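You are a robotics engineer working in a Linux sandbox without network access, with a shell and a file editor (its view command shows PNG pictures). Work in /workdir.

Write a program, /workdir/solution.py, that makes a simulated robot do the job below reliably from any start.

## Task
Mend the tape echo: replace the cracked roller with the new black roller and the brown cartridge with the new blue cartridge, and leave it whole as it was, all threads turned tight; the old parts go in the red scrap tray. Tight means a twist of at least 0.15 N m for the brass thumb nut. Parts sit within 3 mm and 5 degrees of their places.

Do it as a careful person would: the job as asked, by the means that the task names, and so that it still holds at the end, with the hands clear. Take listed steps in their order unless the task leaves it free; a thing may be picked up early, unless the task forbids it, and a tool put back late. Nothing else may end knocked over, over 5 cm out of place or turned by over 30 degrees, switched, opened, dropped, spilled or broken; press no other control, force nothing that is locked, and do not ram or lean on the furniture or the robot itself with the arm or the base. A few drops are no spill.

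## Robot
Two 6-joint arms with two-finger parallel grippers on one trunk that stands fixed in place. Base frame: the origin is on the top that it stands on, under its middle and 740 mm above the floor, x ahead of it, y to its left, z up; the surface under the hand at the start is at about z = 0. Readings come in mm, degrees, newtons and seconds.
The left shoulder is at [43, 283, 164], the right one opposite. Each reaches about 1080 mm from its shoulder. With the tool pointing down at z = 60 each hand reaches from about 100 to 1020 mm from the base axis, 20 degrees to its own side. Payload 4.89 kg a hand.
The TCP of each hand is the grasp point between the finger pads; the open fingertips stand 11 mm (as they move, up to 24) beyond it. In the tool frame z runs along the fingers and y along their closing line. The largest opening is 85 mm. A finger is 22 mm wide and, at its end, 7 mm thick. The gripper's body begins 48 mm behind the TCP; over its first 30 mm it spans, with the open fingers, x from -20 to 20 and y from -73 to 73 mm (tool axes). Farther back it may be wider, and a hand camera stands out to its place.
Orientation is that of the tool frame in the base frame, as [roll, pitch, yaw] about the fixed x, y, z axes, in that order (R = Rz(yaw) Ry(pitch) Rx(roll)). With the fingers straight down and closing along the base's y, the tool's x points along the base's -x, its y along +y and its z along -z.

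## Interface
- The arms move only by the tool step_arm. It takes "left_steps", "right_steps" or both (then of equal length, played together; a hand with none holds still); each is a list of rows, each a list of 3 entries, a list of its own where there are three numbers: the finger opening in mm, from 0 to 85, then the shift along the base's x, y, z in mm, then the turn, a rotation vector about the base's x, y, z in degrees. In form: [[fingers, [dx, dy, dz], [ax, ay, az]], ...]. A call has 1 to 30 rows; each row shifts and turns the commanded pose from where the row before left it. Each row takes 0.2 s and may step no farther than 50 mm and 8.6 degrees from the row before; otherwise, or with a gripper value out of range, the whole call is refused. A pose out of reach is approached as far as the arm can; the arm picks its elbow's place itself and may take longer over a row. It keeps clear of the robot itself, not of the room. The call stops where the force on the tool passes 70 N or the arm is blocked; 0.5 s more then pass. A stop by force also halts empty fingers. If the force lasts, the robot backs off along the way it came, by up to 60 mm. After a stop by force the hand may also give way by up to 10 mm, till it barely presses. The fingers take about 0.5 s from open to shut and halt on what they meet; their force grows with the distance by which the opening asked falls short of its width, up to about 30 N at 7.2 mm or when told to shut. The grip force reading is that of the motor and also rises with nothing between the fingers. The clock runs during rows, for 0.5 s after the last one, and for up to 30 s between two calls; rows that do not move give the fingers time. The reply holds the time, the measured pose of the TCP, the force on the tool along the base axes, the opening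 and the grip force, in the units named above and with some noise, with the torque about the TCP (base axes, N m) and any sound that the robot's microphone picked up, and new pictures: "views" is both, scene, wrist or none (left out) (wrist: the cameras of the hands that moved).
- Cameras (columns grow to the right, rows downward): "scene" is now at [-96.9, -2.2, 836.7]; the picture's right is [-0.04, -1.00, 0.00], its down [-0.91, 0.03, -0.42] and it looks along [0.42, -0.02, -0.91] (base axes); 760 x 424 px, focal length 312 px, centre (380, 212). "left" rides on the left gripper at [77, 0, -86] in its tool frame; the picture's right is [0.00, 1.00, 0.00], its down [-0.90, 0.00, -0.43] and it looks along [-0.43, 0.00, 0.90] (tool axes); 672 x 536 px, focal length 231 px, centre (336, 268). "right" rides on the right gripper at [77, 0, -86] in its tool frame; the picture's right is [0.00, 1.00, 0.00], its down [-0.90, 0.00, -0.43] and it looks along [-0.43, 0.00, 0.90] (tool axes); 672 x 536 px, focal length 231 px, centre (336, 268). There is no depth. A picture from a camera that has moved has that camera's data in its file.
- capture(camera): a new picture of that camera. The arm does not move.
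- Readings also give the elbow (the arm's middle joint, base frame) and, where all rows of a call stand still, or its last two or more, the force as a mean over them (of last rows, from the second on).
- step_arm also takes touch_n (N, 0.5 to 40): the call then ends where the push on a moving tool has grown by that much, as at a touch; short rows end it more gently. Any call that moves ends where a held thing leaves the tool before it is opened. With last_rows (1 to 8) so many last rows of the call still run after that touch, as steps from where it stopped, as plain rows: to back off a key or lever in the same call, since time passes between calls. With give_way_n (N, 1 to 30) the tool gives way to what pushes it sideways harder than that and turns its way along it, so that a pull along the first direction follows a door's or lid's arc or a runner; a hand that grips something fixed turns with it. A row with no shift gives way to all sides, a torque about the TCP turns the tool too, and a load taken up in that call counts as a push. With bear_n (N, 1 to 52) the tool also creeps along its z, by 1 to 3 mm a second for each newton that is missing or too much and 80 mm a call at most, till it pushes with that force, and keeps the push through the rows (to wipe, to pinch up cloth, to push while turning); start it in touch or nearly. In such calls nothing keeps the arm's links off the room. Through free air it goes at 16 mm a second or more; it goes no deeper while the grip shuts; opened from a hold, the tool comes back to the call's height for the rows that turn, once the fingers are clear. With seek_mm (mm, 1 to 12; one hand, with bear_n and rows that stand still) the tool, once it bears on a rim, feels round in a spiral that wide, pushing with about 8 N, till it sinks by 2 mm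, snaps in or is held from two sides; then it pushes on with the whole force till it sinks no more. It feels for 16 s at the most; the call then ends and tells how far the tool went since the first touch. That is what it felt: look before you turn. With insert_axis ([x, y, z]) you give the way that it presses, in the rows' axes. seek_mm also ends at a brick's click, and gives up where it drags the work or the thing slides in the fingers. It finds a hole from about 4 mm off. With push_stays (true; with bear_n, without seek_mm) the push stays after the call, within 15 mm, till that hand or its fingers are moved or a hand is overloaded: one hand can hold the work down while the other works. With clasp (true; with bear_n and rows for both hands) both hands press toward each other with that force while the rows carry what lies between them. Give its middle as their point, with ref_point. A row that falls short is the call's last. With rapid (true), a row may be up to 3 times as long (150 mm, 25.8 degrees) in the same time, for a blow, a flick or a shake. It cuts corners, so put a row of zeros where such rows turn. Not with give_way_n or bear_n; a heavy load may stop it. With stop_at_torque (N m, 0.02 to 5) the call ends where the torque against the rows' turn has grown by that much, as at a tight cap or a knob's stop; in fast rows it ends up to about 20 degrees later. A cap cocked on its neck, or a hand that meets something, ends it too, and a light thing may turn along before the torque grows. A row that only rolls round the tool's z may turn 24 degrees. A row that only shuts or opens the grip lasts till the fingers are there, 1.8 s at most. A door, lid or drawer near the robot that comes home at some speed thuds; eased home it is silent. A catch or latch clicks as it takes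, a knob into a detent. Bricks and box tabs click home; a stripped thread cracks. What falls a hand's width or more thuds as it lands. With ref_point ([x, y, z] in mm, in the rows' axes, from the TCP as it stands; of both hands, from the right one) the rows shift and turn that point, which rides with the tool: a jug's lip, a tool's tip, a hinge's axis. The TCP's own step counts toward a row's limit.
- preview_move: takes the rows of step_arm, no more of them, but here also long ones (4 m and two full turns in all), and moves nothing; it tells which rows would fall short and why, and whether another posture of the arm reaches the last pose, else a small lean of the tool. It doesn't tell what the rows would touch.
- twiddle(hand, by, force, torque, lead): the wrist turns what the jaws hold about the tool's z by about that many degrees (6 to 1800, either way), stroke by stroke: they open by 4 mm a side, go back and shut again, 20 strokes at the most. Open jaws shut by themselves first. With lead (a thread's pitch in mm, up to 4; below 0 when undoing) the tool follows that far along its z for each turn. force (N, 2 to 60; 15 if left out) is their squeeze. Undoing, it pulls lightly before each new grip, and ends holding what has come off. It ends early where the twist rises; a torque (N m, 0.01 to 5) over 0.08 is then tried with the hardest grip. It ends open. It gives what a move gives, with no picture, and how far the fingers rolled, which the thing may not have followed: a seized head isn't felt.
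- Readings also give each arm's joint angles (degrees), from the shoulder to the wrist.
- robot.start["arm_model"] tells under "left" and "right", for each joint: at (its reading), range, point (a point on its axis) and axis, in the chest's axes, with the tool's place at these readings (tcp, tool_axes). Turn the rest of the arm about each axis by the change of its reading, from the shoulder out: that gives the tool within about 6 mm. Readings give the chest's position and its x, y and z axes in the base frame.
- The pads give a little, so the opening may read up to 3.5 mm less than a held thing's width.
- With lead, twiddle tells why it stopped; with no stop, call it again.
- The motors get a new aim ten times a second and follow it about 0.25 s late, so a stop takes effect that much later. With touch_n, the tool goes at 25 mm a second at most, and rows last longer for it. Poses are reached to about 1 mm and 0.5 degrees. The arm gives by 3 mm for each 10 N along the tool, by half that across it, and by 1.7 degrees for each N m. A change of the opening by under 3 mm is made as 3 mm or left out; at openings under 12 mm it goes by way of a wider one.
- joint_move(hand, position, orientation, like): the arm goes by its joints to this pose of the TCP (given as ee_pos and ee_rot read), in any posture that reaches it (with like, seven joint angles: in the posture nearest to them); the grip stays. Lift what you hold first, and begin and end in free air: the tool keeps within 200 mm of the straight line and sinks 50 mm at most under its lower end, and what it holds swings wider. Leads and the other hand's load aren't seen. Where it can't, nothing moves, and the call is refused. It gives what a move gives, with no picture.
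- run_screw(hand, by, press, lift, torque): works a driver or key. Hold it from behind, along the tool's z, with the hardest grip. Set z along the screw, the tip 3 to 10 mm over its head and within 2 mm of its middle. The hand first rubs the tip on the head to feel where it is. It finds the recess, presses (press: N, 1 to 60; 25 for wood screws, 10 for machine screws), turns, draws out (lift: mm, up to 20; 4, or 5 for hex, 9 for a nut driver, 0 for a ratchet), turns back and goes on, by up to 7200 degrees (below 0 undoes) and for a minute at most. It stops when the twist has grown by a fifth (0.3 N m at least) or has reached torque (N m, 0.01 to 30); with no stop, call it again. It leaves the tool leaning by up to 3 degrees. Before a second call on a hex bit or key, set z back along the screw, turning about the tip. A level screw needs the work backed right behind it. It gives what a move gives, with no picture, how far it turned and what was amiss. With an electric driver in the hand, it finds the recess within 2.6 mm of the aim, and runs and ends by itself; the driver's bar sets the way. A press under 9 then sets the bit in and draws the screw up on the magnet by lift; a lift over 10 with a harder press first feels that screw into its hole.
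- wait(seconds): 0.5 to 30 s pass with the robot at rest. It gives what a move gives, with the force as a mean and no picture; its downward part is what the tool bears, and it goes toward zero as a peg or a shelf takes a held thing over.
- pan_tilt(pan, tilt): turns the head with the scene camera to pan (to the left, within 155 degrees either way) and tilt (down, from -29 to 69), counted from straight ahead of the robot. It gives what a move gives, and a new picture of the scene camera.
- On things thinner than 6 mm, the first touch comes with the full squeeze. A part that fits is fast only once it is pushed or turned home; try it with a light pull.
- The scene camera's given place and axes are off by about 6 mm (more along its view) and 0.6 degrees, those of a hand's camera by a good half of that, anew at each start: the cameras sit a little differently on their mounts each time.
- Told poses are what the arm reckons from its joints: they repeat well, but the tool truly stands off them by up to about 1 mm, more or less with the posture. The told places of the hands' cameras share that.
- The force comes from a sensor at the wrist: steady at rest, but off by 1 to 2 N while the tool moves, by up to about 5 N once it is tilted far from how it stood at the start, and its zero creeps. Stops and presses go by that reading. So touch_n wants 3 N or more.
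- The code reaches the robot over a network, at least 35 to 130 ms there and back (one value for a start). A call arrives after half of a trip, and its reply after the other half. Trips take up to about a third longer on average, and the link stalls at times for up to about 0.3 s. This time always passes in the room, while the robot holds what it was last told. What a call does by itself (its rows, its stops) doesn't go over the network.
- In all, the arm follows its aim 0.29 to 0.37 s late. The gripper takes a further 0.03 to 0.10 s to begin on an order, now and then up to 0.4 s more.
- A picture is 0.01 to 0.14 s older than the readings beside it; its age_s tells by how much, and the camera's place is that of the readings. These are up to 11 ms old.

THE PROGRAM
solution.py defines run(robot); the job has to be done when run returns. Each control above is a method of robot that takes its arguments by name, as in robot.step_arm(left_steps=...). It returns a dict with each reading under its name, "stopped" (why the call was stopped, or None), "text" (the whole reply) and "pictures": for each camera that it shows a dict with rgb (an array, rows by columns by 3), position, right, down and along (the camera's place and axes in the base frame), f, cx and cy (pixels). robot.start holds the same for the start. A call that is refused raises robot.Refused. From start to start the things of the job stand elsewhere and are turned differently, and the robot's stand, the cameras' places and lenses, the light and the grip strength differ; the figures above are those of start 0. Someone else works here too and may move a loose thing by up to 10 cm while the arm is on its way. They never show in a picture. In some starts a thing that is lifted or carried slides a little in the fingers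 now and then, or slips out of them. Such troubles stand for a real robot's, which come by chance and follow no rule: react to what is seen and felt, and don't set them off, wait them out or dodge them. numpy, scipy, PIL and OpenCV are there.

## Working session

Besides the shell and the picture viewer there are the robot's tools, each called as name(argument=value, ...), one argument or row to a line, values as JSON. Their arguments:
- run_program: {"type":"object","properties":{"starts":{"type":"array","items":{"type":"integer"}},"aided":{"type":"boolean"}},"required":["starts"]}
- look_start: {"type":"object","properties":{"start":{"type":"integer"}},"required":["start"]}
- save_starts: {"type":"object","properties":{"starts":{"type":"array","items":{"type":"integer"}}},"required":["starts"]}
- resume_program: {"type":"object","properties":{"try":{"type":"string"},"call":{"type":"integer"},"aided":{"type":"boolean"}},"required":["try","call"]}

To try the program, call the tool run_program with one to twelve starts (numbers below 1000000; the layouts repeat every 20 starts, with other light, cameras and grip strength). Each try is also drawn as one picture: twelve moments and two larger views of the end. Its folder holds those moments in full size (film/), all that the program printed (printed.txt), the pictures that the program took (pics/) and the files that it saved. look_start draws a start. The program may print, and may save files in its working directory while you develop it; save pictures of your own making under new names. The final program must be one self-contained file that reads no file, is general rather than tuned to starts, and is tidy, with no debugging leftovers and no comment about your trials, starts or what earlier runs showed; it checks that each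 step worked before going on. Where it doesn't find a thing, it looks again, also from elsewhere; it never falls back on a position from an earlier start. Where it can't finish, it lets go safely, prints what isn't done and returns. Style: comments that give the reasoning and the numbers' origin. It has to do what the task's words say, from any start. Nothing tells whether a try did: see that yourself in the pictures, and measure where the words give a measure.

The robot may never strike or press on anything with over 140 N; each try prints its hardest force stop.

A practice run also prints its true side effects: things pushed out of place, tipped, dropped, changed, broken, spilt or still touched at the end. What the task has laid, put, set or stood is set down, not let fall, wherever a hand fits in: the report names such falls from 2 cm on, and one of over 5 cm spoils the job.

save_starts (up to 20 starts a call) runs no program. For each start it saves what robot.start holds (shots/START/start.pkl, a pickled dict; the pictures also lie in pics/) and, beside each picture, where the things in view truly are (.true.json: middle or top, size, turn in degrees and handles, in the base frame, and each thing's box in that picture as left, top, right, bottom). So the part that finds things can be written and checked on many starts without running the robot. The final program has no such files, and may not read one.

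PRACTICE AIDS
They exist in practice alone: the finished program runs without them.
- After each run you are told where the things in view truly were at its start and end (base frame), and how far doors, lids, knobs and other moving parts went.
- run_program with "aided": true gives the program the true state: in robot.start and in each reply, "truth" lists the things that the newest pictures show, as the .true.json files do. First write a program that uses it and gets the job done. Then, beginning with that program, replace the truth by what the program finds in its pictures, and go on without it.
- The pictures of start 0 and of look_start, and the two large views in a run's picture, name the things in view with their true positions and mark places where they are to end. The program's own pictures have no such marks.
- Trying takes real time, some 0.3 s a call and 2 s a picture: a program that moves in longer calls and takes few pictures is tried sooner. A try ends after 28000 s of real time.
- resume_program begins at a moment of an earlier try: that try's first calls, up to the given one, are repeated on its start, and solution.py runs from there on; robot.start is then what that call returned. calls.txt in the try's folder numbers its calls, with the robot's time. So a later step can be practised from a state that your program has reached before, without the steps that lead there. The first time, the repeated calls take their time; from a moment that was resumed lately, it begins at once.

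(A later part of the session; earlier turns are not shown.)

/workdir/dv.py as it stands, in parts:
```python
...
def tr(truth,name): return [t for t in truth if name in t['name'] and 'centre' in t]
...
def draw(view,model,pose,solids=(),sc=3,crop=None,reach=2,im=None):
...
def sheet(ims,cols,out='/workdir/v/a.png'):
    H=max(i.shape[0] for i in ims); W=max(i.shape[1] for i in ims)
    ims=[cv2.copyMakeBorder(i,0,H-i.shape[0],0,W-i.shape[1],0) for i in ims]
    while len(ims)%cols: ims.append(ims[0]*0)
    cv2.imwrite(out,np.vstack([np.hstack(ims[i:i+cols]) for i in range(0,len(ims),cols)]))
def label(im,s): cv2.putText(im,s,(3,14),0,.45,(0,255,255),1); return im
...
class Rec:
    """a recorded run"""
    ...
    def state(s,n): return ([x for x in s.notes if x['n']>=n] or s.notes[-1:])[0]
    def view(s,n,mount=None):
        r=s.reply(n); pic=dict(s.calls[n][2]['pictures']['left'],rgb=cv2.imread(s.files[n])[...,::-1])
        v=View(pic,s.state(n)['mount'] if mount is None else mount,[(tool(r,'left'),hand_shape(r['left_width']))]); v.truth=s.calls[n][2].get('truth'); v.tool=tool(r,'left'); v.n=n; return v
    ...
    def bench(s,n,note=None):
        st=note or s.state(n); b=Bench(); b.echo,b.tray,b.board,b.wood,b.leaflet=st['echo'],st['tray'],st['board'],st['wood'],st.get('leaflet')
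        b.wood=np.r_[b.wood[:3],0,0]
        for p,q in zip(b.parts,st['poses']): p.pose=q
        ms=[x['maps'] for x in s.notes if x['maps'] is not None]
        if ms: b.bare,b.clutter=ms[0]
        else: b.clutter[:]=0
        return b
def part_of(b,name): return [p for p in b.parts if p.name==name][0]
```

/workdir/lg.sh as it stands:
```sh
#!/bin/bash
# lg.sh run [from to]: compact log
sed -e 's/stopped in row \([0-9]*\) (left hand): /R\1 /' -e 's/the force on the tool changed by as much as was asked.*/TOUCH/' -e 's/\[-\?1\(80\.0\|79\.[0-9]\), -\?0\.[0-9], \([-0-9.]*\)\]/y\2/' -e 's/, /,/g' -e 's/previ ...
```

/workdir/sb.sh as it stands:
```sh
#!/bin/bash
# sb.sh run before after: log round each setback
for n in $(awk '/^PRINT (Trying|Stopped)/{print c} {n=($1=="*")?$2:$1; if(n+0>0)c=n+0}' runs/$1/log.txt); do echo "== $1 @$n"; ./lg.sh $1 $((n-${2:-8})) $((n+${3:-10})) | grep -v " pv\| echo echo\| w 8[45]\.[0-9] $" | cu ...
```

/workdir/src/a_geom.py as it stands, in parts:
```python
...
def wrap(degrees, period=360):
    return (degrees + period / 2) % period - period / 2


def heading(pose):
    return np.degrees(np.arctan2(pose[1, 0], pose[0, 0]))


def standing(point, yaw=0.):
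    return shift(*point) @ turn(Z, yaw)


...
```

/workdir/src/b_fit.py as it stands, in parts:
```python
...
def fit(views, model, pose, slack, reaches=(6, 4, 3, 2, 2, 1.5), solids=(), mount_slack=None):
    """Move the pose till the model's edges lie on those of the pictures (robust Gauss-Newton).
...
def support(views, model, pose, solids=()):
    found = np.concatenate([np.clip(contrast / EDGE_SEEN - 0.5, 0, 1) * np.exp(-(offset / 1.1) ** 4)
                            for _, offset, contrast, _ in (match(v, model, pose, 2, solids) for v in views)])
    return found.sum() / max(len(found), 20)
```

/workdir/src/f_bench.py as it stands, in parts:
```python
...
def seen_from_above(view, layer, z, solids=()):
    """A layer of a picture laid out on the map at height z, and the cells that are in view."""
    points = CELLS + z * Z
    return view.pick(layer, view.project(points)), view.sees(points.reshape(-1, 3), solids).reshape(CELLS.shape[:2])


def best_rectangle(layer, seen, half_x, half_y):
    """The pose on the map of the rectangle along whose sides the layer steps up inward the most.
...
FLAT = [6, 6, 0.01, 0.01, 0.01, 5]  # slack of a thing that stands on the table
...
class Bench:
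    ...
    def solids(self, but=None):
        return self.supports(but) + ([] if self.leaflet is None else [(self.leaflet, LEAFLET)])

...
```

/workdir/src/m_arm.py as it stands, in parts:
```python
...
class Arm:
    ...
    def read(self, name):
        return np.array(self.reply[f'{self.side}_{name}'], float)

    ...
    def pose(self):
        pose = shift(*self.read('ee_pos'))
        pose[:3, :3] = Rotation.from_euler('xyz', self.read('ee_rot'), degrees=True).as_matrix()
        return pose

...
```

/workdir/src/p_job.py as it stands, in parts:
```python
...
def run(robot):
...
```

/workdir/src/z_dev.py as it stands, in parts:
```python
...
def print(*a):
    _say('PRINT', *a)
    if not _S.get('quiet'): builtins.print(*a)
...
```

run_program(
  starts=[108,115,118,119,109,100,101,102,103,136,133,137],
  aided=true,
)

```text
start 108: the program ran to its end; ended at 919 s after 582 calls; force stops 0; side effects: none; picture: runs/032_start108/film.png
truly, at the start (base frame, mm): green tape echo middle [225.0, -59.0, 65.0], turned -99.0 degrees; new black roller middle [364.0, 161.0, 15.0], turned 144.0 degrees; blue cartridge middle [443.0, 242.0, 18.0], turned 14.0 degrees; cream head cover middle [252.0, -63.0, 107.0], turned -99.0 degrees; brass thumb nut middle [265.0, 21.0, 122.0], turned -99.0 degrees; brass thumb nut middle [240.0, -147.0, 122.0], turned -99.0 degrees; scrap tray top [400.0, -321.0, 4.0], turned -112.0 degrees; green t-shirt middle [616.0, -447.0, 34.0], its own corners (two of the hem, then the upper outer ends) [[547.0, -447.0, 2.0], [604.0, -447.0, 1.0], [644.0, -541.0, 1.0], [557.0, -365.0, 5.0]], the middle of its top edge [707.0, -453.0, 2.0], 21% lying open; red scrap tray middle [400.0, -321.0, 13.0],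 turned -112.0 degrees; tape echo leaflet middle [631.0, -75.0, 133.0], turned -92.0 degrees; spares board middle [400.0, 180.0, 4.0], turned -90.0 degrees
truly, at the end (base frame, mm): green tape echo middle [225.0, -59.0, 65.0], turned -98.0 degrees; cream head cover middle [253.0, -62.0, 107.0], turned -99.0 degrees; brass thumb nut middle [265.0, 21.0, 122.0], turned -140.0 degrees; brass thumb nut middle [240.0, -147.0, 122.0], turned -136.0 degrees; cracked roller middle [392.0, -276.0, 11.0], turned -90.0 degrees; brown cartridge middle [392.0, -333.0, 14.0], turned -90.0 degrees; scrap tray top [400.0, -321.0, 4.0], turned -112.0 degrees
The tape echo is mended, and the old parts are in the tray.

start 115: the program ran to its end; ended at 892 s after 560 calls; force stops 0; side effects: none; picture: runs/032_start115/film.png
truly, at the start (base frame, mm): green tape echo middle [235.0, -26.0, 65.0], turned -101.0 degrees; new black roller middle [368.0, 160.0, 15.0], turned -45.0 degrees; blue cartridge middle [344.0, 253.0, 18.0], turned -54.0 degrees; cream head cover middle [262.0, -31.0, 107.0], turned -101.0 degrees; brass thumb nut middle [278.0, 52.0, 122.0], turned -101.0 degrees; brass thumb nut middle [247.0, -115.0, 122.0], turned -101.0 degrees; scrap tray top [347.0, -279.0, 4.0], turned -103.0 degrees; green t-shirt middle [566.0, -397.0, 34.0], its own corners (two of the hem, then the upper outer ends) [[497.0, -397.0, 2.0], [554.0, -397.0, 1.0], [594.0, -491.0, 1.0], [507.0, -315.0, 5.0]], the middle of its top edge [657.0, -403.0, 2.0], 21% lying open; tape echo leaflet middle [580.0, -20.0, 133.0], turned -90.0 degrees; red scrap tray middle [347.0, -279.0, 13.0], turned -103.0 degrees; spares board middle [377.0, 226.0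, 4.0], turned -91.0 degrees; napkin middle [582.0, 362.0, 18.0], its own corners [[606.0, 471.0, 1.0], [562.0, 389.0, 2.0], [546.0, 230.0, 1.0], [634.0, 339.0, 1.0]], 26% lying open
truly, at the end (base frame, mm): green tape echo middle [235.0, -26.0, 65.0], turned -101.0 degrees; cream head cover middle [263.0, -31.0, 107.0], turned -101.0 degrees; brass thumb nut middle [278.0, 52.0, 122.0], turned -179.0 degrees; brass thumb nut middle [246.0, -115.0, 122.0], turned 171.0 degrees; cracked roller middle [320.0, -236.0, 11.0], turned -90.0 degrees; brown cartridge middle [337.0, -293.0, 14.0], turned -90.0 degrees; scrap tray top [347.0, -279.0, 4.0], turned -103.0 degrees
The tape echo is mended, and the old parts are in the tray.

start 118: the program ran to its end; ended at 1587 s after 891 calls; force stops 0; side effects: none; picture: runs/032_start118/film.png
truly, at the start (base frame, mm): green tape echo middle [195.0, -53.0, 65.0], turned -91.0 degrees; new black roller middle [300.0, 125.0, 15.0], turned 27.0 degrees; blue cartridge middle [312.0, 230.0, 18.0], turned -74.0 degrees; cream head cover middle [223.0, -53.0, 107.0], turned -91.0 degrees; brass thumb nut middle [224.0, 32.0, 122.0], turned -91.0 degrees; brass thumb nut middle [221.0, -138.0, 122.0], turned -91.0 degrees; scrap tray top [324.0, -300.0, 4.0], turned -101.0 degrees; green t-shirt middle [516.0, -447.0, 34.0], its own corners (two of the hem, then the upper outer ends) [[447.0, -447.0, 2.0], [504.0, -447.0, 1.0], [545.0, -541.0, 1.0], [457.0, -365.0, 5.0]], the middle of its top edge [607.0, -452.0, 2.0], 21% lying open; tape echo leaflet middle [532.0, -110.0, 133.0], turned -91.0 degrees; spares board middle [318.0, 179.0, 4.0], turned -94.0 degrees; napkin middle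 [532.0, 312.0, 18.0], its own corners [[556.0, 421.0, 1.0], [512.0, 339.0, 2.0], [496.0, 180.0, 1.0], [584.0, 289.0, 1.0]], 26% lying open
truly, at the end (base frame, mm): green tape echo middle [195.0, -52.0, 65.0], turned -91.0 degrees; cream head cover middle [222.0, -53.0, 107.0], turned -90.0 degrees; brass thumb nut middle [224.0, 32.0, 122.0], turned -81.0 degrees; brass thumb nut middle [222.0, -138.0, 122.0], turned -170.0 degrees; cracked roller middle [311.0, -260.0, 11.0], turned -90.0 degrees; brown cartridge middle [320.0, -316.0, 14.0], turned -90.0 degrees; scrap tray top [324.0, -300.0, 4.0], turned -101.0 degrees
Trying again: the nut could not be turned.
Trying again: the fingers missed the right thumb nut.
Trying again: the nut could not be turned.
Trying again: stopped in row 2 (left hand): the held thing left the tool; the commanded pose is now the measured one.
Trying again: stopped in row 2 (left hand): the held thing left the tool; the commanded pose is now the measured one.
Trying again: the nut could not be turned.
The tape echo is mended, and the old parts are in the tray.

start 119: the program ran to its end; ended at 1252 s after 750 calls; force stops 0; side effects: none; picture: runs/032_start119/film.png
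truly, at the start (base frame, mm): green tape echo middle [242.0, -67.0, 65.0], turned -91.0 degrees; new black roller middle [418.0, 112.0, 15.0], turned -5.0 degrees; blue cartridge middle [388.0, 222.0, 18.0], turned 86.0 degrees; cream head cover middle [270.0, -67.0, 107.0], turned -91.0 degrees; brass thumb nut middle [272.0, 18.0, 122.0], turned -91.0 degrees; brass thumb nut middle [269.0, -152.0, 122.0], turned -91.0 degrees; scrap tray top [391.0, -314.0, 4.0], turned -81.0 degrees; green t-shirt middle [616.0, -447.0, 34.0], its own corners (two of the hem, then the upper outer ends) [[547.0, -447.0, 2.0], [604.0, -447.0, 1.0], [644.0, -541.0, 1.0], [557.0, -365.0, 5.0]], the middle of its top edge [707.0, -453.0, 2.0], 21% lying open; red scrap tray middle [391.0, -314.0, 13.0], turned -81.0 degrees; tape echo leaflet middle [630.0, -70.0, 133.0], turned -90.0 degrees; spares board middle [413.0, 178.0, 4.0], turned -77.0 degrees
truly, at the end (base frame, mm): green tape echo middle [242.0, -67.0, 65.0], turned -91.0 degrees; cream head cover middle [270.0, -67.0, 107.0], turned -90.0 degrees; brass thumb nut middle [271.0, 18.0, 122.0], turned -179.0 degrees; brass thumb nut middle [269.0, -152.0, 122.0], turned -177.0 degrees; cracked roller middle [360.0, -284.0, 11.0], turned -74.0 degrees; brown cartridge middle [385.0, -332.0, 14.0], turned -90.0 degrees; scrap tray top [391.0, -314.0, 4.0], turned -81.0 degrees
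Trying again: stopped in row 1 (left hand): the held thing left the tool; the commanded pose is now the measured one.
Trying again: the nut does not come free.
Trying again: the nut does not come free.
Trying again: stopped in row 2 (left hand): the held thing left the tool; the commanded pose is now the measured one.
The tape echo is mended, and the old parts are in the tray.

start 109: the program ran to its end; ended at 860 s after 561 calls; force stops 0; side effects: none; picture: runs/032_start109/film.png
truly, at the start (base frame, mm): green tape echo middle [242.0, -60.0, 65.0], turned -88.0 degrees; new black roller middle [408.0, 124.0, 15.0], turned -78.0 degrees; blue cartridge middle [393.0, 232.0, 18.0], turned 169.0 degrees; cream head cover middle [270.0, -59.0, 107.0], turned -88.0 degrees; brass thumb nut middle [267.0, 26.0, 122.0], turned -88.0 degrees; brass thumb nut middle [273.0, -144.0, 122.0], turned -88.0 degrees; scrap tray top [380.0, -320.0, 4.0], turned -105.0 degrees; green t-shirt middle [616.0, -447.0, 34.0], its own corners (two of the hem, then the upper outer ends) [[547.0, -447.0, 2.0], [604.0, -447.0, 1.0], [644.0, -541.0, 1.0], [557.0, -365.0, 5.0]], the middle of its top edge [707.0, -453.0, 2.0], 21% lying open; tape echo leaflet middle [633.0, -78.0, 133.0], turned -91.0 degrees; red scrap tray middle [380.0, -320.0, 13.0], turned -105.0 degrees; spares board middle [370.0, 177.0, 4.0], turned -96.0 degrees; napkin middle [632.0, 312.0, 18.0], its own corners [[656.0, 421.0, 1.0], [612.0, 339.0, 2.0], [596.0, 180.0, 1.0], [684.0, 289.0, 1.0]], 26% lying open
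truly, at the end (base frame, mm): green tape echo middle [242.0, -60.0, 65.0], turned -88.0 degrees; cream head cover middle [270.0, -58.0, 107.0], turned -88.0 degrees; brass thumb nut middle [267.0, 26.0, 122.0], turned -84.0 degrees; brass thumb nut middle [273.0, -144.0, 122.0], turned -153.0 degrees; cracked roller middle [360.0, -276.0, 11.0], turned -74.0 degrees; brown cartridge middle [376.0, -324.0, 14.0], turned -90.0 degrees; scrap tray top [380.0, -319.0, 4.0], turned -105.0 degrees
The tape echo is mended, and the old parts are in the tray.

start 100: the program ran to its end; ended at 841 s after 558 calls; force stops 0; side effects: none; picture: runs/032_start100/film.png
truly, at the start (base frame, mm): green tape echo middle [259.0, 18.0, 65.0], turned -96.0 degrees; new black roller middle [379.0, 260.0, 15.0], turned -101.0 degrees; blue cartridge middle [300.0, 354.0, 17.0], turned -74.0 degrees; cream head cover middle [287.0, 15.0, 107.0], turned -96.0 degrees; brass thumb nut middle [296.0, 99.0, 122.0], turned -96.0 degrees; brass thumb nut middle [277.0, -70.0, 122.0], turned -96.0 degrees; scrap tray top [314.0, -225.0, 4.0], turned -99.0 degrees; tape echo leaflet middle [580.0, 30.0, 133.0], turned -90.0 degrees; napkin middle [582.0, 412.0, 18.0], its own corners [[606.0, 521.0, 1.0], [562.0, 439.0, 2.0], [546.0, 280.0, 1.0], [634.0, 389.0, 1.0]], 26% lying open; spares board middle [347.0, 288.0, 4.0], turned -97.0 degrees; red scrap tray middle [314.0, -225.0, 13.0], turned -99.0 degrees; green t-shirt middle [566.0, -347.0, 34.0], its own corners (two of the hem, then the upper outer ends) [[497.0, -347.0, 2.0], [554.0, -347.0, 1.0], [595.0, -441.0, 1.0], [507.0, -265.0, 5.0]], the middle of its top edge [657.0, -352.0, 2.0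], 21% lying open
truly, at the end (base frame, mm): green tape echo middle [259.0, 18.0, 65.0], turned -96.0 degrees; cream head cover middle [286.0, 16.0, 107.0], turned -96.0 degrees; brass thumb nut middle [281.0, 231.0, 12.0], turned -164.0 degrees; brass thumb nut middle [408.0, -67.0, 7.0], turned -113.0 degrees; cracked roller middle [296.0, -180.0, 11.0], turned -134.0 degrees; brown cartridge middle [320.0, -228.0, 14.0], turned 30.0 degrees; scrap tray top [314.0, -225.0, 4.0], turned -99.0 degrees
Trying again: the fingers missed the left thumb nut.
Trying again: the fingers met something above the left thumb nut.
Trying again: the fingers met something above the left thumb nut.
Trying again: the fingers met something above the left thumb nut.
Trying again: the fingers met something above the left thumb nut.
Trying again: the fingers met something above the left thumb nut.
Trying again: the fingers met something above the left thumb nut.
Stopped: too many setbacks. Not done: tighten the left thumb nut; tighten the right thumb nut; check on the cracked roller; check on the brown cartridge.

start 101: the program ran to its end; ended at 886 s after 583 calls; force stops 0; side effects: none; picture: runs/032_start101/film.png
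truly, at the start (base frame, mm): green tape echo middle [268.0, -62.0, 65.0], turned -102.0 degrees; new black roller middle [335.0, 162.0, 15.0], turned 32.0 degrees; blue cartridge middle [316.0, 256.0, 18.0], turned -9.0 degrees; cream head cover middle [295.0, -68.0, 107.0], turned -102.0 degrees; brass thumb nut middle [313.0, 15.0, 122.0], turned -102.0 degrees; brass thumb nut middle [277.0, -151.0, 122.0], turned -102.0 degrees; scrap tray top [255.0, -328.0, 4.0], turned -89.0 degrees; tape echo leaflet middle [530.0, -70.0, 133.0], turned -90.0 degrees; green t-shirt middle [516.0, -447.0, 34.0], its own corners (two of the hem, then the upper outer ends) [[447.0, -447.0, 2.0], [504.0, -447.0, 1.0], [545.0, -541.0, 1.0], [457.0, -365.0, 5.0]], the middle of its top edge [607.0, -452.0, 2.0], 21% lying open; red scrap tray middle [255.0, -328.0, 13.0], turned -89.0 degrees
truly, at the end (base frame, mm): green tape echo middle [267.0, -62.0, 65.0], turned -102.0 degrees; cream head cover middle [295.0, -69.0, 107.0], turned -102.0 degrees; brass thumb nut middle [313.0, 15.0, 122.0], turned 169.0 degrees; brass thumb nut middle [277.0, -151.0, 122.0], turned 142.0 degrees; cracked roller middle [274.0, -291.0, 11.0], turned -88.0 degrees; brown cartridge middle [258.0, -348.0, 14.0], turned 90.0 degrees; scrap tray top [255.0, -328.0, 4.0], turned -89.0 degrees
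The tape echo is mended, and the old parts are in the tray.

start 102: the program ran to its end; ended at 928 s after 624 calls; force stops 0; side effects: none; picture: runs/032_start102/film.png
truly, at the start (base frame, mm): green tape echo middle [253.0, 31.0, 65.0], turned -100.0 degrees; new black roller middle [367.0, 203.0, 13.0], turned 81.0 degrees; blue cartridge middle [453.0, 232.0, 18.0], turned -48.0 degrees; cream head cover middle [281.0, 27.0, 107.0], turned -100.0 degrees; brass thumb nut middle [295.0, 111.0, 122.0], turned -100.0 degrees; brass thumb nut middle [266.0, -57.0, 122.0], turned -100.0 degrees; scrap tray top [435.0, -223.0, 4.0], turned -95.0 degrees; tape echo leaflet middle [631.0, 32.0, 133.0], turned -90.0 degrees; green t-shirt middle [616.0, -347.0, 34.0], its own corners (two of the hem, then the upper outer ends) [[547.0, -347.0, 2.0], [604.0, -347.0, 1.0], [644.0, -441.0, 1.0], [557.0, -265.0, 5.0]], the middle of its top edge [707.0, -353.0, 2.0], 21% lying open; red scrap tray middle [435.0, -223.0, 13.0], turned -95.0 degrees; spares board middle [403.0, 280.0, 4.0], turned -93.0 degrees
truly, at the end (base frame, mm): green tape echo middle [253.0, 31.0, 65.0], turned -100.0 degrees; cream head cover middle [280.0, 27.0, 107.0], turned -99.0 degrees; brass thumb nut middle [295.0, 111.0, 122.0], turned -77.0 degrees; brass thumb nut middle [266.0, -57.0, 122.0], turned -178.0 degrees; cracked roller middle [407.0, -188.0, 11.0], turned -104.0 degrees; brown cartridge middle [431.0, -244.0, 14.0], turned -90.0 degrees; scrap tray top [435.0, -223.0, 4.0], turned -95.0 degrees
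The tape echo is mended, and the old parts are in the tray.

start 103: the program ran to its end; ended at 873 s after 564 calls; force stops 0; side effects: none; picture: runs/032_start103/film.png
truly, at the start (base frame, mm): green tape echo middle [286.0, 31.0, 65.0], turned -93.0 degrees; new black roller middle [402.0, 259.0, 15.0], turned 96.0 degrees; blue cartridge middle [322.0, 325.0, 18.0], turned -105.0 degrees; cream head cover middle [314.0, 30.0, 107.0], turned -93.0 degrees; brass thumb nut middle [318.0, 115.0, 122.0], turned -93.0 degrees; brass thumb nut middle [310.0, -55.0, 122.0], turned -93.0 degrees; scrap tray top [323.0, -228.0, 4.0], turned -117.0 degrees; green t-shirt middle [566.0, -347.0, 34.0], its own corners (two of the hem, then the upper outer ends) [[497.0, -347.0, 2.0], [554.0, -347.0, 1.0], [594.0, -441.0, 1.0], [507.0, -265.0, 5.0]], the middle of its top edge [657.0, -353.0, 2.0], 21% lying open; tape echo leaflet middle [585.0, 51.0, 133.0], turned -90.0 degrees; napkin middle [582.0, 412.0, 18.0], its own corners [[606.0, 521.0, 1.0], [562.0, 439.0, 2.0], [546.0, 280.0, 1.0], [634.0, 389.0, 1.0]], 26% lying open; spares board middle [351.0, 285.0, 4.0], turned -86.0 degrees; red scrap tray middle [323.0, -228.0, 13.0], turned -117.0 degrees
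truly, at the end (base frame, mm): green tape echo middle [286.0, 31.0, 65.0], turned -93.0 degrees; cream head cover middle [314.0, 31.0, 107.0], turned -93.0 degrees; brass thumb nut middle [318.0, 115.0, 122.0], turned 116.0 degrees; brass thumb nut middle [310.0, -55.0, 122.0], turned 176.0 degrees; cracked roller middle [313.0, -180.0, 11.0], turned -105.0 degrees; brown cartridge middle [313.0, -237.0, 14.0], turned -90.0 degrees; scrap tray top [323.0, -228.0, 4.0], turned -117.0 degrees; tape echo leaflet middle [585.0, 51.0, 133.0], turned -90.0 degrees
The tape echo is mended, and the old parts are in the tray.

start 136: the program ran to its end; ended at 1265 s after 901 calls; force stops 0; side effects: none; picture: runs/032_start136/film.png
truly, at the start (base frame, mm): green tape echo middle [183.0, 46.0, 65.0], turned -88.0 degrees; new black roller middle [194.0, 260.0, 15.0], turned -3.0 degrees; blue cartridge middle [215.0, 355.0, 18.0], turned -16.0 degrees; cream head cover middle [211.0, 47.0, 107.0], turned -88.0 degrees; brass thumb nut middle [208.0, 132.0, 122.0], turned -88.0 degrees; brass thumb nut middle [215.0, -38.0, 122.0], turned -88.0 degrees; scrap tray top [222.0, -210.0, 4.0], turned -101.0 degrees; tape echo leaflet middle [435.0, 0.0, 133.0], turned -89.0 degrees; napkin middle [432.0, 412.0, 18.0], its own corners [[456.0, 521.0, 1.0], [412.0, 439.0, 2.0], [396.0, 280.0, 1.0], [484.0, 389.0, 1.0]], 26% lying open; green t-shirt middle [416.0, -347.0, 34.0], its own corners (two of the hem, then the upper outer ends) [[347.0, -347.0, 2.0], [404.0, -347.0, 1.0], [444.0, -441.0, 1.0], [357.0, -265.0, 5.0]], the middle of its top edge [507.0, -353.0, 2.0], 21% lying open
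truly, at the end (base frame, mm): green tape echo middle [183.0, 46.0, 65.0], turned -87.0 degrees; cream head cover middle [212.0, 47.0, 107.0], turned -87.0 degrees; brass thumb nut middle [207.0, 132.0, 122.0], turned -178.0 degrees; brass thumb nut middle [215.0, -38.0, 122.0], turned -166.0 degrees; cracked roller middle [199.0, -172.0, 11.0], turned -75.0 degrees; brown cartridge middle [216.0, -221.0, 14.0], turned -90.0 degrees; scrap tray top [222.0, -210.0, 4.0], turned -101.0 degrees; tape echo leaflet middle [435.0, 0.0, 133.0], turned -89.0 degrees
Trying again: stopped in row 7 (left hand): the held thing left the tool; the commanded pose is now the measured one.
Trying again: the red cap does not stay upright.
Trying again: the red cap does not stay upright.
Trying again: stopped in row 6 (left hand): the held thing left the tool; the commanded pose is now the measured one.
The tape echo is mended, and the old parts are in the tray.

start 133: the program ran to its end; ended at 959 s after 675 calls; force stops 0; side effects: none; picture: runs/032_start133/film.png
truly, at the start (base frame, mm): green tape echo middle [199.0, -2.0, 65.0], turned -87.0 degrees; new black roller middle [254.0, 168.0, 15.0], turned -36.0 degrees; blue cartridge middle [356.0, 171.0, 17.0], turned 103.0 degrees; cream head cover middle [227.0, -1.0, 107.0], turned -87.0 degrees; brass thumb nut middle [223.0, 84.0, 122.0], turned -87.0 degrees; brass thumb nut middle [231.0, -86.0, 122.0], turned -87.0 degrees; scrap tray top [343.0, -252.0, 4.0], turned -87.0 degrees; tape echo leaflet middle [536.0, -46.0, 133.0], turned -91.0 degrees; green t-shirt middle [516.0, -397.0, 34.0], its own corners (two of the hem, then the upper outer ends) [[447.0, -397.0, 2.0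], [504.0, -397.0, 1.0], [545.0, -491.0, 1.0], [457.0, -315.0, 5.0]], the middle of its top edge [607.0, -402.0, 2.0], 21% lying open; napkin middle [532.0, 362.0, 18.0], its own corners [[556.0, 471.0, 1.0], [512.0, 389.0, 2.0], [496.0, 230.0, 1.0], [584.0, 339.0, 1.0]], 26% lying open; spares board middle [300.0, 230.0, 4.0], turned -90.0 degrees; red scrap tray middle [343.0, -252.0, 13.0], turned -87.0 degrees
truly, at the end (base frame, mm): green tape echo middle [199.0, -2.0, 65.0], turned -87.0 degrees; cream head cover middle [227.0, -1.0, 107.0], turned -87.0 degrees; brass thumb nut middle [223.0, 84.0, 122.0], turned -41.0 degrees; brass thumb nut middle [329.0, -15.0, 7.0], turned -70.0 degrees; cracked roller middle [312.0, -220.0, 11.0], turned -59.0 degrees; brown cartridge middle [352.0, -268.0, 14.0], turned -90.0 degrees; scrap tray top [343.0, -252.0, 4.0], turned -87.0 degrees
Trying again: stopped in row 4 (left hand): the held thing left the tool; the commanded pose is now the measured one.
Trying again: stopped in row 4 (left hand): the held thing left the tool; the commanded pose is now the measured one.
Trying again: the fingers met something above the right thumb nut.
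Trying again: the fingers met something above the right thumb nut.
Trying again: the fingers met something above the right thumb nut.
Trying again: the fingers met something above the right thumb nut.
Trying again: the fingers met something above the right thumb nut.
Trying again: the fingers met something above the right thumb nut.
Trying again: the fingers met something above the right thumb nut.
Stopped: too many setbacks. Not done: tighten the right thumb nut; check on the cracked roller; check on the brown cartridge.

start 137: the program ran to its end; ended at 1086 s after 670 calls; force stops 0; side effects: none; picture: runs/032_start137/film.png
truly, at the start (base frame, mm): green tape echo middle [233.0, 85.0, 65.0], turned -84.0 degrees; new black roller middle [301.0, 282.0, 13.0], turned -121.0 degrees; blue cartridge middle [262.0, 357.0, 18.0], turned -102.0 degrees; cream head cover middle [261.0, 88.0, 107.0], turned -84.0 degrees; brass thumb nut middle [252.0, 173.0, 122.0], turned -84.0 degrees; brass thumb nut middle [269.0, 4.0, 122.0], turned -84.0 degrees; scrap tray top [264.0, -176.0, 4.0], turned -118.0 degrees; tape echo leaflet middle [482.0, 68.0, 133.0], turned -90.0 degrees; napkin middle [482.0, 462.0, 18.0], its own corners [[506.0, 571.0, 1.0], [462.0, 489.0, 2.0], [446.0, 330.0, 1.0], [534.0, 439.0, 1.0]], 26% lying open; green t-shirt middle [466.0, -297.0, 34.0], its own corners (two of the hem, then the upper outer ends) [[397.0, -297.0, 2.0], [454.0, -297.0, 1.0], [494.0, -391.0, 1.0], [407.0, -215.0, 5.0]], the middle of its top edge [557.0, -303.0, 2.0], 21% lying open
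truly, at the end (base frame, mm): green tape echo middle [233.0, 85.0, 65.0], turned -84.0 degrees; cream head cover middle [261.0, 88.0, 107.0], turned -84.0 degrees; brass thumb nut middle [252.0, 173.0, 122.0], turned -176.0 degrees; brass thumb nut middle [269.0, 4.0, 122.0], turned -109.0 degrees; cracked roller middle [262.0, -117.0, 11.0], turned -72.0 degrees; brown cartridge middle [264.0, -180.0, 14.0], turned -90.0 degrees; scrap tray top [264.0, -176.0, 4.0], turned -118.0 degrees; tape echo leaflet middle [482.0, 68.0, 133.0], turned -90.0 degrees
The tape echo is mended, and the old parts are in the tray.
```

```bash
cd /workdir; ./sb.sh 032_start100 14 0 | head -44; echo; ./sb.sh 032_start133 9 0 | head -48
```

```text
== 032_start100 @462
 * 453 inspect left thumb nut 0.86 [279.8 229.9 9.8] tilt 17.4 yaw 30.3 | err [-0.8 1.1 0.3] t16 y-126.0
456 t684 step 8 [268.4,225.5,73.2] [178.3,17.4,-165.8] F [-0.2,-0.6,0.6] w 40.3 
 * 457 confirm left thumb nut 0.86 [279.7 229.8 9.8] tilt 17.4 yaw 30.3 | err [-0.9 0.9 0.3] t16 y-126.0
458 t686 step 2 [270.4,225.9,65.4] [178.4,17.5,-165.8] F [-0.4,-0.2,0.0] w 40.3 
459 t688 step 8 touch_n=6 [279.5,228.9,34.8] [178.4,17.4,-165.8] F [0.1,-1.0,0.0] w 40.3 
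 * 460 confirm left thumb nut 0.79 [279.8 229.9 9.8] tilt 17.3 yaw 30.3 | err [-0.7 1. 0.3] t16 y-126.0
461 t690 step 3 [279.2,228.8,35.3] [178.4,17.5,-165.8] F [-0.6,-0.8,2.4] w 12.8 
462 t692 step 3 [279.1,228.8,35.0] [178.4,17.5,-165.8] F [0.1,-0.6,0.1] w 40.3 
PRINT Trying again: the fingers missed the left thumb nut.
== 032_start100 @477
464 t693 step 3 [270.5,226.2,62.9] [178.4,17.5,-165.8] F [-0.2,-1.1,0.2] w 40.3 
 * 470 inspect left thumb nut 0.83 [281.9 233.5 10.8] tilt 89.7 yaw -114.0 | err [-0.5 4. -1.2] t90 y-165.0
473 t710 step 19 [303.6,211.2,65.6] [-162.4,-28.3,96.2] F [0.8,1.4,-0.3] w 40.3 
 * 474 confirm left thumb nut 0.94 [281.4 233.4 10.7] tilt 89.7 yaw -113.8 | err [-1. 3.9 -1.3] t90 y-165.0
475 t711 step 2 [299.9,214.4,59.7] [-162.4,-28.3,96.2] F [0.8,1.1,-0.6] w 40.3 
476 t713 step 8 touch_n=6 [291.3,225.3,38.5] [-162.5,-28.4,96.2] F [0.5,2.4,0.9] w 40.3 R8 TOUCH
477 t714 step 2 touch_n=6 [291.8,225.5,38.3] [-162.5,-28.3,96.2] F [0.4,1.6,1.4] w 40.3 R2 TOUCH
PRINT Trying again: the fingers met something above the left thumb nut.
== 032_start100 @492
479 t716 step 4 [302.0,212.7,63.2] [-162.4,-28.3,96.2] F [0.7,1.5,-1.1] w 40.3 
 * 485 inspect left thumb nut 0.82 [281.5 233.2 11.6] tilt 89.6 yaw -109.0 | err [-0.9 3.7 -0.5] t90 y-165.0
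488 t733 step 11 [303.0,210.5,67.0] [-162.4,-28.6,96.3] F [1.2,1.5,-0.4] w 40.0 
 * 489 confirm left thumb nut 0.90 [281.7 233.2 11.5] tilt 89.6 yaw -109.0 | err [-0.7 3.8 -0.5] t90 y-165.0
490 t734 step 2 [300.1,214.4,60.1] [-162.4,-28.6,96.3] F [1.0,1.5,-0.4] w 40.0 
491 t737 step 8 touch_n=6 [290.9,225.6,38.4] [-162.5,-28.7,96.4] F [-0.1,1.9,1.5] w 39.7 R8 TOUCH
492 t738 step 2 touch_n=6 [290.9,225.4,38.4] [-162.8,-28.7,96.5] F [0.7,1.7,1.5] w 39.7 R2 TOUCH
PRINT Trying again: the fingers met something above the left thumb nut.
== 032_start100 @507
494 t740 step 3 [301.1,212.0,62.8] [-162.6,-28.7,96.4] F [1.0,1.5,-0.7] w 40.0 
 * 500 inspect left thumb nut 0.84 [281.7 233.2 11.8] tilt 89.9 yaw -153.3 | err [-0.7 3.8 -0.2] t90 y-165.0
503 t757 step 11 [303.9,210.2,67.0] [-162.4,-28.7,96.6] F [1.0,1.5,-0.5] w 40.3 
 * 504 confirm left thumb nut 0.84 [281.7 233.3 11.8] tilt 89.9 yaw -152.1 | err [-0.7 3.8 -0.2] t90 y-165.0
505 t758 step 2 [300.4,214.1,59.6] [-162.4,-28.6,96.6] F [1.2,1.2,-0.4] w 40.3 
506 t761 step 8 touch_n=6 [292.1,225.1,38.5] [-162.4,-28.7,96.7] F [0.1,1.7,1.5] w 40.3 R8 TOUCH
507 t762 step 2 touch_n=6 [291.8,225.4,38.6] [-162.5,-28.7,96.7] F [1.0,2.0,0.4] w 40.3 R2 TOUCH
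PRINT Trying again: the fingers met something above the left thumb nut.
== 032_start100 @522
509 t764 step 4 [302.1,212.6,64.1] [-162.4,-28.6,96.6] F [0.6,1.7,-0.6] w 40.3 
 * 515 inspect left thumb nut 0.84 [280.9 233.4 11.9] tilt 89.8 yaw -129.7 | err [-0.6 3.9 -0.1] t90 y-164.0
518 t780 step 10 [302.5,210.8,67.1] [-162.6,-28.7,97.3] F [0.6,1.2,-0.5] w 40.3 
 * 519 confirm left thumb nut 0.90 [281.1 233.5 12. ] tilt 89.8 yaw -129.2 | err [-0.4 4. 0. ] t90 y-164.0
520 t782 step 2 [299.8,214.4,60.7] [-162.6,-28.7,97.3] F [1.2,1.4,-0.5] w 40.3 
521 t784 step 8 touch_n=6 [291.0,225.7,38.3] [-162.6,-28.7,97.3] F [0.4,1.4,0.8] w 40.3 R8 TOUCH

== 032_start133 @439
430 t585 step 7 [367.9,436.4,103.5] y179.8 F [0.3,0.5,-0.2] w 35.6 
 * 431 confirm cover 0.91 [367.2 436.4 47. ] yaw -0.0 | err [ 0.2 0.4 -0.4] t0 y-90.0
432 t587 step 2 [367.0,436.9,95.0] y179.8 F [0.3,-0.3,-0.3] w 35.6 
433 t589 step 9 touch_n=6 [367.4,437.0,62.8] y179.8 F [0.2,0.0,-0.5] w 35.6 
 * 434 confirm cover 0.84 [367.7 436.1 47. ] yaw -0.1 | err [ 0.7 0.1 -0.4] t0 y-90.0
435 t591 step 3 [367.4,437.0,62.9] y179.8 F [-0.4,-0.2,-0.3] w 21.9 
 * 436 hold cover 0.87 [367.6 437.1 46.9] tilt 0.1 yaw -0.1 | err [ 0.7 0.1 -0.5] t0 y-90.0 [-0.1 0.23 -0.08 0. -0.08 -0.01]
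437 t593 step 4 touch_n=20 [367.2,436.8,78.2] y179.8 F [-0.1,0.1,-2.0] w 21.9 
439 t594 step 30 [367.6,409.6,96.0] y-179.7 F [0.3,1.0,-0.9] w 0.0 R4 the held thing left the tool; the commanded pose is now the 
PRINT Trying again: R4 the held thing left the tool; the commanded pose is now the measured one.
== 032_start133 @490
481 t638 step 11 [359.1,76.2,66.8] y137.6 F [0.1,-0.1,-0.4] w 39.7 
 * 482 confirm left thumb nut 0.93 [359.7 75.3 8.1] yaw 75.1 | err [-0.3 0.3 -0.5] t0 y-83.0
483 t639 step 2 [359.4,76.3,58.8] y137.6 F [0.1,-0.8,0.1] w 39.7 
484 t641 step 8 touch_n=6 [359.8,75.9,26.7] y137.6 F [-0.4,-0.3,0.0] w 39.7 
 * 485 confirm left thumb nut 0.95 [359.9 75.5 8.1] yaw 75.1 | err [-0.1 0.5 -0.5] t0 y-83.0
486 t643 step 3 [359.9,75.9,26.8] y137.6 F [0.0,-0.3,0.1] w 25.9 
 * 487 hold left thumb nut 0.86 [360.6 75.8 7.7] tilt 1.1 yaw -42.4 | err [ 0.6 -0.2 -0.9] t0 y-83.0 [ 0.33 0.29 -0.45 -0.05 -1.1 -0. ]
488 t644 step 4 touch_n=25.0 [360.1,76.1,42.0] y137.6 F [-0.5,-0.2,-1.6] w 25.7 
490 t646 step 13 [342.5,77.1,92.7] y143.1 F [0.3,0.3,-0.7] w 0.0 R4 the held thing left the tool; the commanded pose is now the 
PRINT Trying again: R4 the held thing left the tool; the commanded pose is now the measured one.
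== 032_start133 @579
 * 572 inspect right thumb nut 0.89 [329.1 -14.6 8.2] yaw 44.6 | err [ 0.1 0.4 -0.4] t0 y-70.0
575 t801 step 23 [329.0,-14.9,66.7] y17.8 F [0.2,0.3,-0.1] w 40.5 
 * 576 confirm right thumb nut 0.92 [329.1 -14.7 8.2] yaw 44.6 | err [ 0.1 0.3 -0.4] t0 y-70.0
577 t802 step 2 [329.1,-15.1,59.1] y17.8 F [0.2,0.2,-0.1] w 40.5 
578 t805 step 9 touch_n=6 [328.9,-15.0,32.4] y17.8 F [0.2,0.3,1.6] w 40.8 R9 TOUCH
579 t806 step 2 touch_n=6 [329.0,-15.2,32.2] y17.4 F [0.3,-0.3,1.1] w 40.5 R2 TOUCH
PRINT Trying again: the fingers met something above the right thumb nut.
== 032_start133 @594
 * 587 inspect right thumb nut 0.93 [328.9 -14.8 8.2] yaw 44.6 | err [-0.1 0.2 -0.4] t0 y-70.0
590 t825 step 26 [329.0,-14.1,65.9] y17.8 F [-0.1,0.4,0.0] w 40.0 
 * 591 confirm right thumb nut 0.94 [328.9 -14.7 8.2] yaw 44.6 | err [-0.1 0.3 -0.4] t0 y-70.0
592 t826 step 2 [329.3,-14.5,57.8] y17.8 F [-0.2,-0.5,-0.1] w 40.0 
593 t829 step 8 touch_n=6 [329.1,-14.4,32.2] y17.8 F [0.1,-0.1,0.9] w 40.0 R8 TOUCH
594 t830 step 2 touch_n=6 [329.1,-14.4,31.9] y17.7 F [0.3,0.0,0.8] w 40.0 R2 TOUCH
PRINT Trying again: the fingers met something above the right thumb nut.
== 032_start133 @609
 * 602 inspect right thumb nut 0.93 [328.9 -14.8 8.4] yaw 44.6 | err [-0.1 0.2 -0.2] t0 y-70.0
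605 t849 step 26 [329.0,-15.3,67.2] y17.6 F [0.4,-0.2,-0.3] w 40.0 
 * 606 confirm right thumb nut 0.94 [328.9 -14.5 8.4] yaw 44.6 | err [-0.1 0.5 -0.2] t0 y-70.0
607 t850 step 2 [328.7,-15.1,59.4] y17.6 F [0.0,0.0,-0.7] w 40.0 
608 t853 step 9 touch_n=6 [328.4,-15.1,32.3] y17.6 F [0.1,-0.3,0.7] w 40.0 R9 TOUCH
609 t854 step 2 touch_n=6 [328.5,-14.9,32.2] y17.7 F [0.2,-0.8,0.2] w 40.0 R2 TOUCH
PRINT Trying again: the fingers met something above the right thumb nut.
== 032_start133 @624
 * 617 inspect right thumb nut 0.95 [328.9 -14.7 8.3] yaw 44.6 | err [-0.1 0.3 -0.3] t0 y-70.0
```

```bash
cd /workdir; cat > /tmp/t5.py <<'E'
exec(open('/workdir/dv.py').read())
ims=[]
def show(run,ns,name,sc=5,crop=330):
    R=Rec(run)
    for n in ns:
        N=R.state(n); v=R.view(n); b=R.bench(n,N); p=part_of(b,name)
        P=N['pose'] if N['name']==name and N['pose'] is not None else p.pose
        ims.append(label(draw(v,p.kind.edges,P,sc=sc,crop=crop),run[9:]+' %d'%n))
R=Rec('032_start100'); print([c for c in R.caps if 440<c<476]); show('032_start100',[c for c in R.caps if 448<c<476][:7],'left thumb nut')
R=Rec('032_start133'); print([c for c in R.caps if 560<c<580]); show('032_start133',[c for c in R.caps if 566<c<580][:3],'right thumb nut',sc=1,crop=330)
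sheet(ims,4)
b=R.bench(576); print([(p.name,p.pose[:3,3]) for p in b.parts], b.tray[:3,3], b.board[:3,3], b.leaflet[:3,3], b.echo[:3,3],heading(b.echo))
E
python3 /tmp/t5.py; grep -n "left thumb nut" runs/032_start100/log.txt | sed -n '1,200p' | grep -v confirm | grep inspect | cut -c1-150 | head -5
```

```text
[444, 447, 450, 453, 457, 460, 467, 470, 474]
[563, 566, 569, 572, 576]
[('left thumb nut', array([222.57,  84.38, 123.96])), ('right thumb nut', array([329.12, -14.62,   8.22])), ('cover', array([226.87,  -0.74, 127.  ])), ('red cap', array([211.23, -39.13, 101.97])), ('cracked roller', array([ 311.92, -219.68,   10.4 ])), ('new roller', array([211.93, -38.89,  88.57])), ('brown cartridge', array([ 352.25, -267.98,   14.  ])), ('blue cartridge', array([225.55,  32.12,  89.79]))] [ 344.46 -250.87   -0.  ] [299.96 230.8   -0.  ] [434.86 -43.69  -0.03] [198.7   -1.73  -0.19] 2.6788898627914226
28:  * 55 inspect left thumb nut 0.84 [295.3  99.6 124.6] tilt 0.0 yaw -6.4 | err [-0.7  0.6  1. ] t0 y-96.0
71:  * 103 inspect left thumb nut 0.85 [279.9 230.    9.5] tilt 15.9 yaw 30.3 | err [-0.7  1.2 -0.1] t16 y-126.0
344:  * 453 inspect left thumb nut 0.86 [279.8 229.9   9.8] tilt 17.4 yaw 30.3 | err [-0.8  1.1  0.3] t16 y-126.0
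356:  * 470 inspect left thumb nut 0.83 [281.9 233.5  10.8] tilt 89.7 yaw -114.0 | err [-0.5  4.  -1.2] t90 y-165.0
366:  * 485 inspect left thumb nut 0.82 [281.5 233.2  11.6] tilt 89.6 yaw -109.0 | err [-0.9  3.7 -0.5] t90 y-165.0
```

View /workdir/v/a.png

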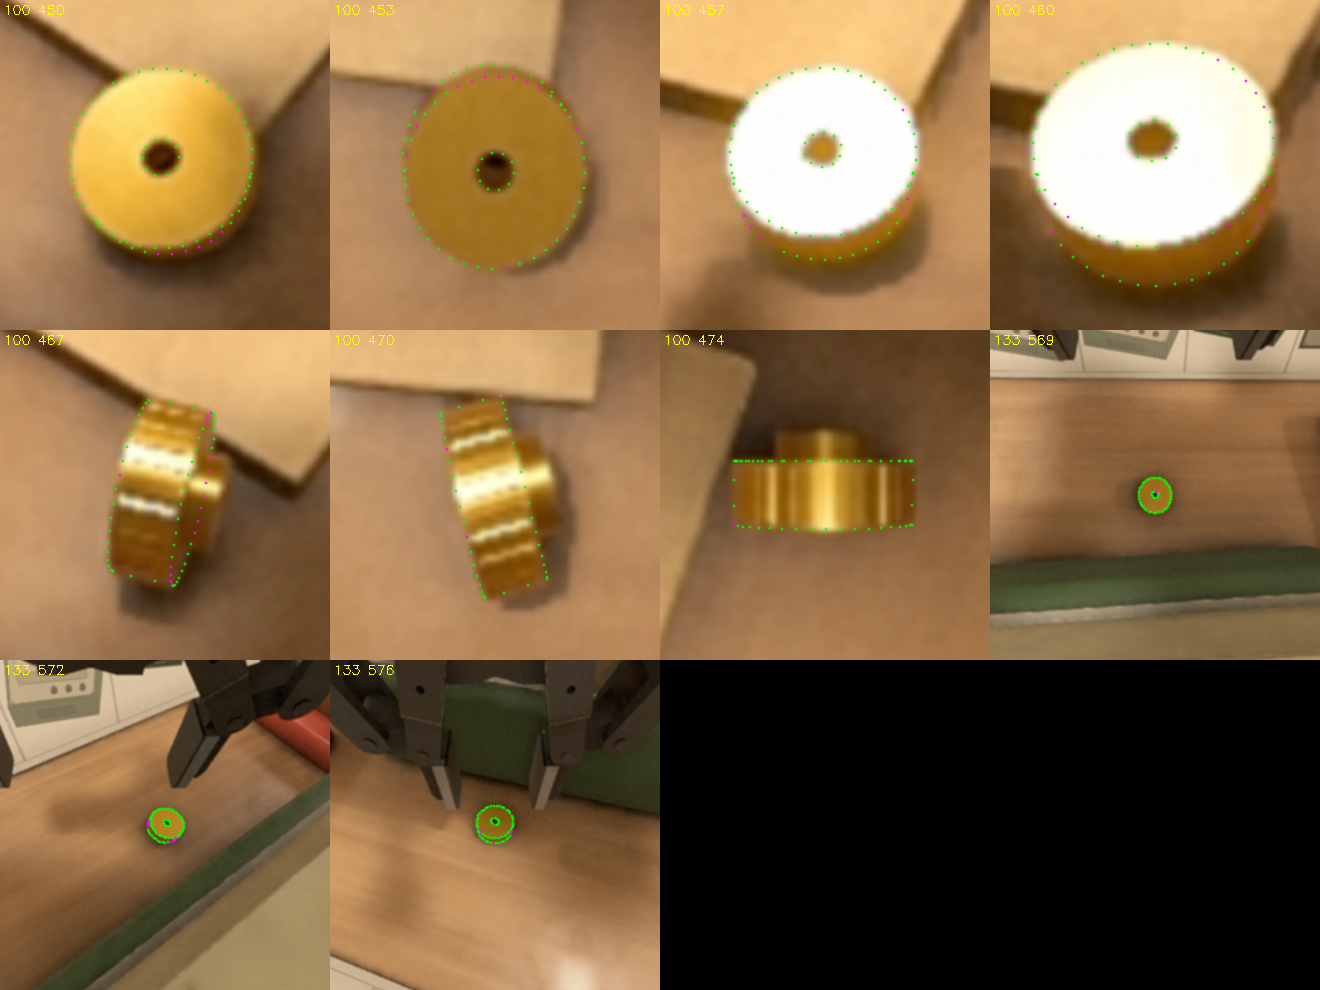

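```bash
cd /workdir; cat > /tmp/t6.py <<'E'
exec(open('/workdir/dv.py').read())
R=Rec('032_start133')
F=[];T=[]
for n,c in enumerate(R.calls):
    if n>575 and c[0]=='step_arm' and c[1].get('touch_n')==6 and c[2]['stopped']:
        F.append(c[2]['left_contact_force']); T.append(c[2]['left_wrist_torque']); tx=c[2]['text']
print(np.mean(F,0),np.mean(T,0)*1000, R.calls[577][2]['left_contact_force'],R.calls[577][2]['left_wrist_torque']); print(tx[:900])
print(tr(R.calls[576][2]['truth'],'green tape'))
for run in sorted(os.path.basename(p) for p in glob.glob('runs/028_*')+glob.glob('runs/03[12]_*')):
    R=Rec(run); N=[x for x in R.notes if x['tag']=='done' and x['name'].startswith('find')]
    if not N: continue
    N=N[0]; ts=[tr(R.calls[c][2].get('truth') or [],'spares board') for c in R.caps]; t=[x for x in ts if x][0][0]
    print(run[9:], None if N['board'] is None else ((N['board'][:2,3]-t['centre'][:2]).round(0).tolist(), round(wrap(heading(N['board'])-t['yaw']-90,180))),end='; ')
E
python3 /tmp/t6.py
```

```text
[ 0.13 -0.    1.05] [ 7.86 75.71  7.86] [0.2, 0.2, -0.1] [-0.02, 0.03, 0.02]
time_s: 950.0
left_ee_pos: [328.8, -15.1, 32.3]
left_ee_rot: [-179.8, 0.3, 17.9]
left_contact_force: [0.1, 0.1, 1.2]
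left_wrist_torque: [-0.01, 0.09, -0.01]
left_width: 40.0
left_grasp_force: 0.0
left_joint angles: [43.0, 18.4, 0.0, 119.9, 138.0, 89.8, -119.0]
left_elbow: [153.0, 324.0, 566.8]
right_ee_pos: [-366.4, -718.6, 469.7]
right_ee_rot: [180.0, -0.2, 27.7]
right_contact_force: [-0.2, 0.1, -0.2]
right_wrist_torque: [0.02, -0.04, 0.01]
right_width: 85.3
right_grasp_force: 0.1
right_joint angles: [-159.9, 4.3, 0.0, 67.2, 71.4, 90.1, -7.5]
right_elbow: [32.9, -438.1, 588.0]
left joints allow a turn about the tool's z of: [50.0, -290.0]
chest position: [0.0, -0.1, 163.8]
chest axes: [[1.0, 0.0, 0.0], [0.0, 1.0, 0.0], [0.0, 0.0, 1.0]]
head pan, tilt: [-32.8, 62.3]
stopped in row 2 (left hand): the force on the tool changed by as much as was asked; the commanded pose now lies on the row
[{'name': 'green tape echo', 'centre': [199.0, -2.0, 65.0], 'size': [270.0, 180.0, 130.0], 'yaw': -87.0, 'tilt': 0, 'foot_top_z': [0.0, 130.0]}]
0 ([-1.0, 0.0], 0); 1 ([1.0, 0.0], 0); 12 ([1.0, 1.0], 0); 2 ([1.0, -0.0], 0); 3 ([1.0, -0.0], 0); 9 ([2.0, 1.0], 0); 104 ([-0.0, 1.0], 0); 105 ([-0.0, 0.0], 1); 106 ([0.0, 1.0], 0); 107 ([-1.0, -1.0], 0); 110 ([-1.0, 1.0], 0); 111 ([-1.0, -0.0], 0); 112 ([1.0, -0.0], 0); 113 ([1.0, 1.0], 0); 114 ([0.0, -0.0], 0); 116 ([1.0, 0.0], 0); 117 ([1.0, 0.0], 0); 100 None; 101 ([-1.0, -1.0], 0); 102 ([-0.0, -1.0], 0); 103 ([-1.0, -0.0], 0); 108 ([-1.0, 0.0], 1); 109 ([1.0, 1.0], 0); 115 ([-1.0, -0.0], 1); 118 ([0.0, 1.0], 1); 119 ([-0.0, 0.0], 0); 133 ([-0.0, 1.0], 0); 136 ([1.0, 0.0], 0); 137 ([1.0, -1.0], 0); 
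```

```bash
cd /workdir; cat > /tmp/t7.py <<'E'
exec(open('/workdir/dv.py').read())
R=Rec('032_start100'); N=[x for x in R.notes if x['tag']=='done' and x['name'].startswith('find')][0]; b=R.bench(N['n'],N)
for p in (b.cartridges[1],b.rollers[1]): p.pose=None
vs=[R.view(c,N['mount']) for c in R.caps[:3]]; t=tr(vs[0].truth,'spares board')[0]; T=standing(t['centre'][:2]+[0],t['yaw']+90); ims=[]
def paleness(view):
    red, yellow, light = np.moveaxis(view.tint - b.wood, 2, 0)[:3]
    return np.where((abs(red) < 0.3) & (abs(yellow) < 0.25), light - red, np.nan).astype(np.float32)
for v in vs:
    g=best_rectangle(*seen_from_above(v,paleness(v),8,b.solids()),50,75); P,q=fit(vs,board_edges,g,FLAT,(6,4,3,2,2),b.solids())
    print(g[:2,3],heading(g),q,P[:2,3],'true',T[:2,3],heading(T),fit(vs,board_edges,T,FLAT,(6,4,3,2,2),b.solids())[1],[support([u],board_edges,T) for u in vs])
    ims.append(draw(v,board_edges,T,sc=3,crop=420))
sheet(ims,3)
E
python3 /tmp/t7.py
```

```text
Traceback (most recent call last):
  File "/tmp/t7.py", line 4, in <module>
    vs=[R.view(c,N['mount']) for c in R.caps[:3]]; t=tr(vs[0].truth,'spares board')[0]; T=standing(t['centre'][:2]+[0],t['yaw']+90); ims=[]
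                                                     ~~~~~~~~~~~~~~~~~~~~~~~~~~~~~~^^^
IndexError: list index out of range
```

```bash
cd /workdir; sed -i "s/t=tr(vs\[0\].truth,'spares board')\[0\]; T=standing(t\['centre'\]\[:2\]+\[0\],t\['yaw'\]+90)/T=standing((347,288,0),-7)/" /tmp/t7.py; python3 /tmp/t7.py
```

```text
[436. 412.] 53.99999999999999 0.05763464742464964 [438.21 409.83] true [347. 288.] -7.0 0.8080750706643092 [np.float64(0.8146674397227619), np.float64(0.6160267413803301), np.float64(0.893505606298667)]
[368. 268.] 86.0 0.3984203147141661 [369.92 261.13] true [347. 288.] -7.0 0.8080750706643092 [np.float64(0.8146674397227619), np.float64(0.6160267413803301), np.float64(0.893505606298667)]
[ 188. -224.] -9.999999999999998 0.1801304663418487 [ 190.24 -221.5 ] true [347. 288.] -7.0 0.8080750706643092 [np.float64(0.8146674397227619), np.float64(0.6160267413803301), np.float64(0.893505606298667)]
```

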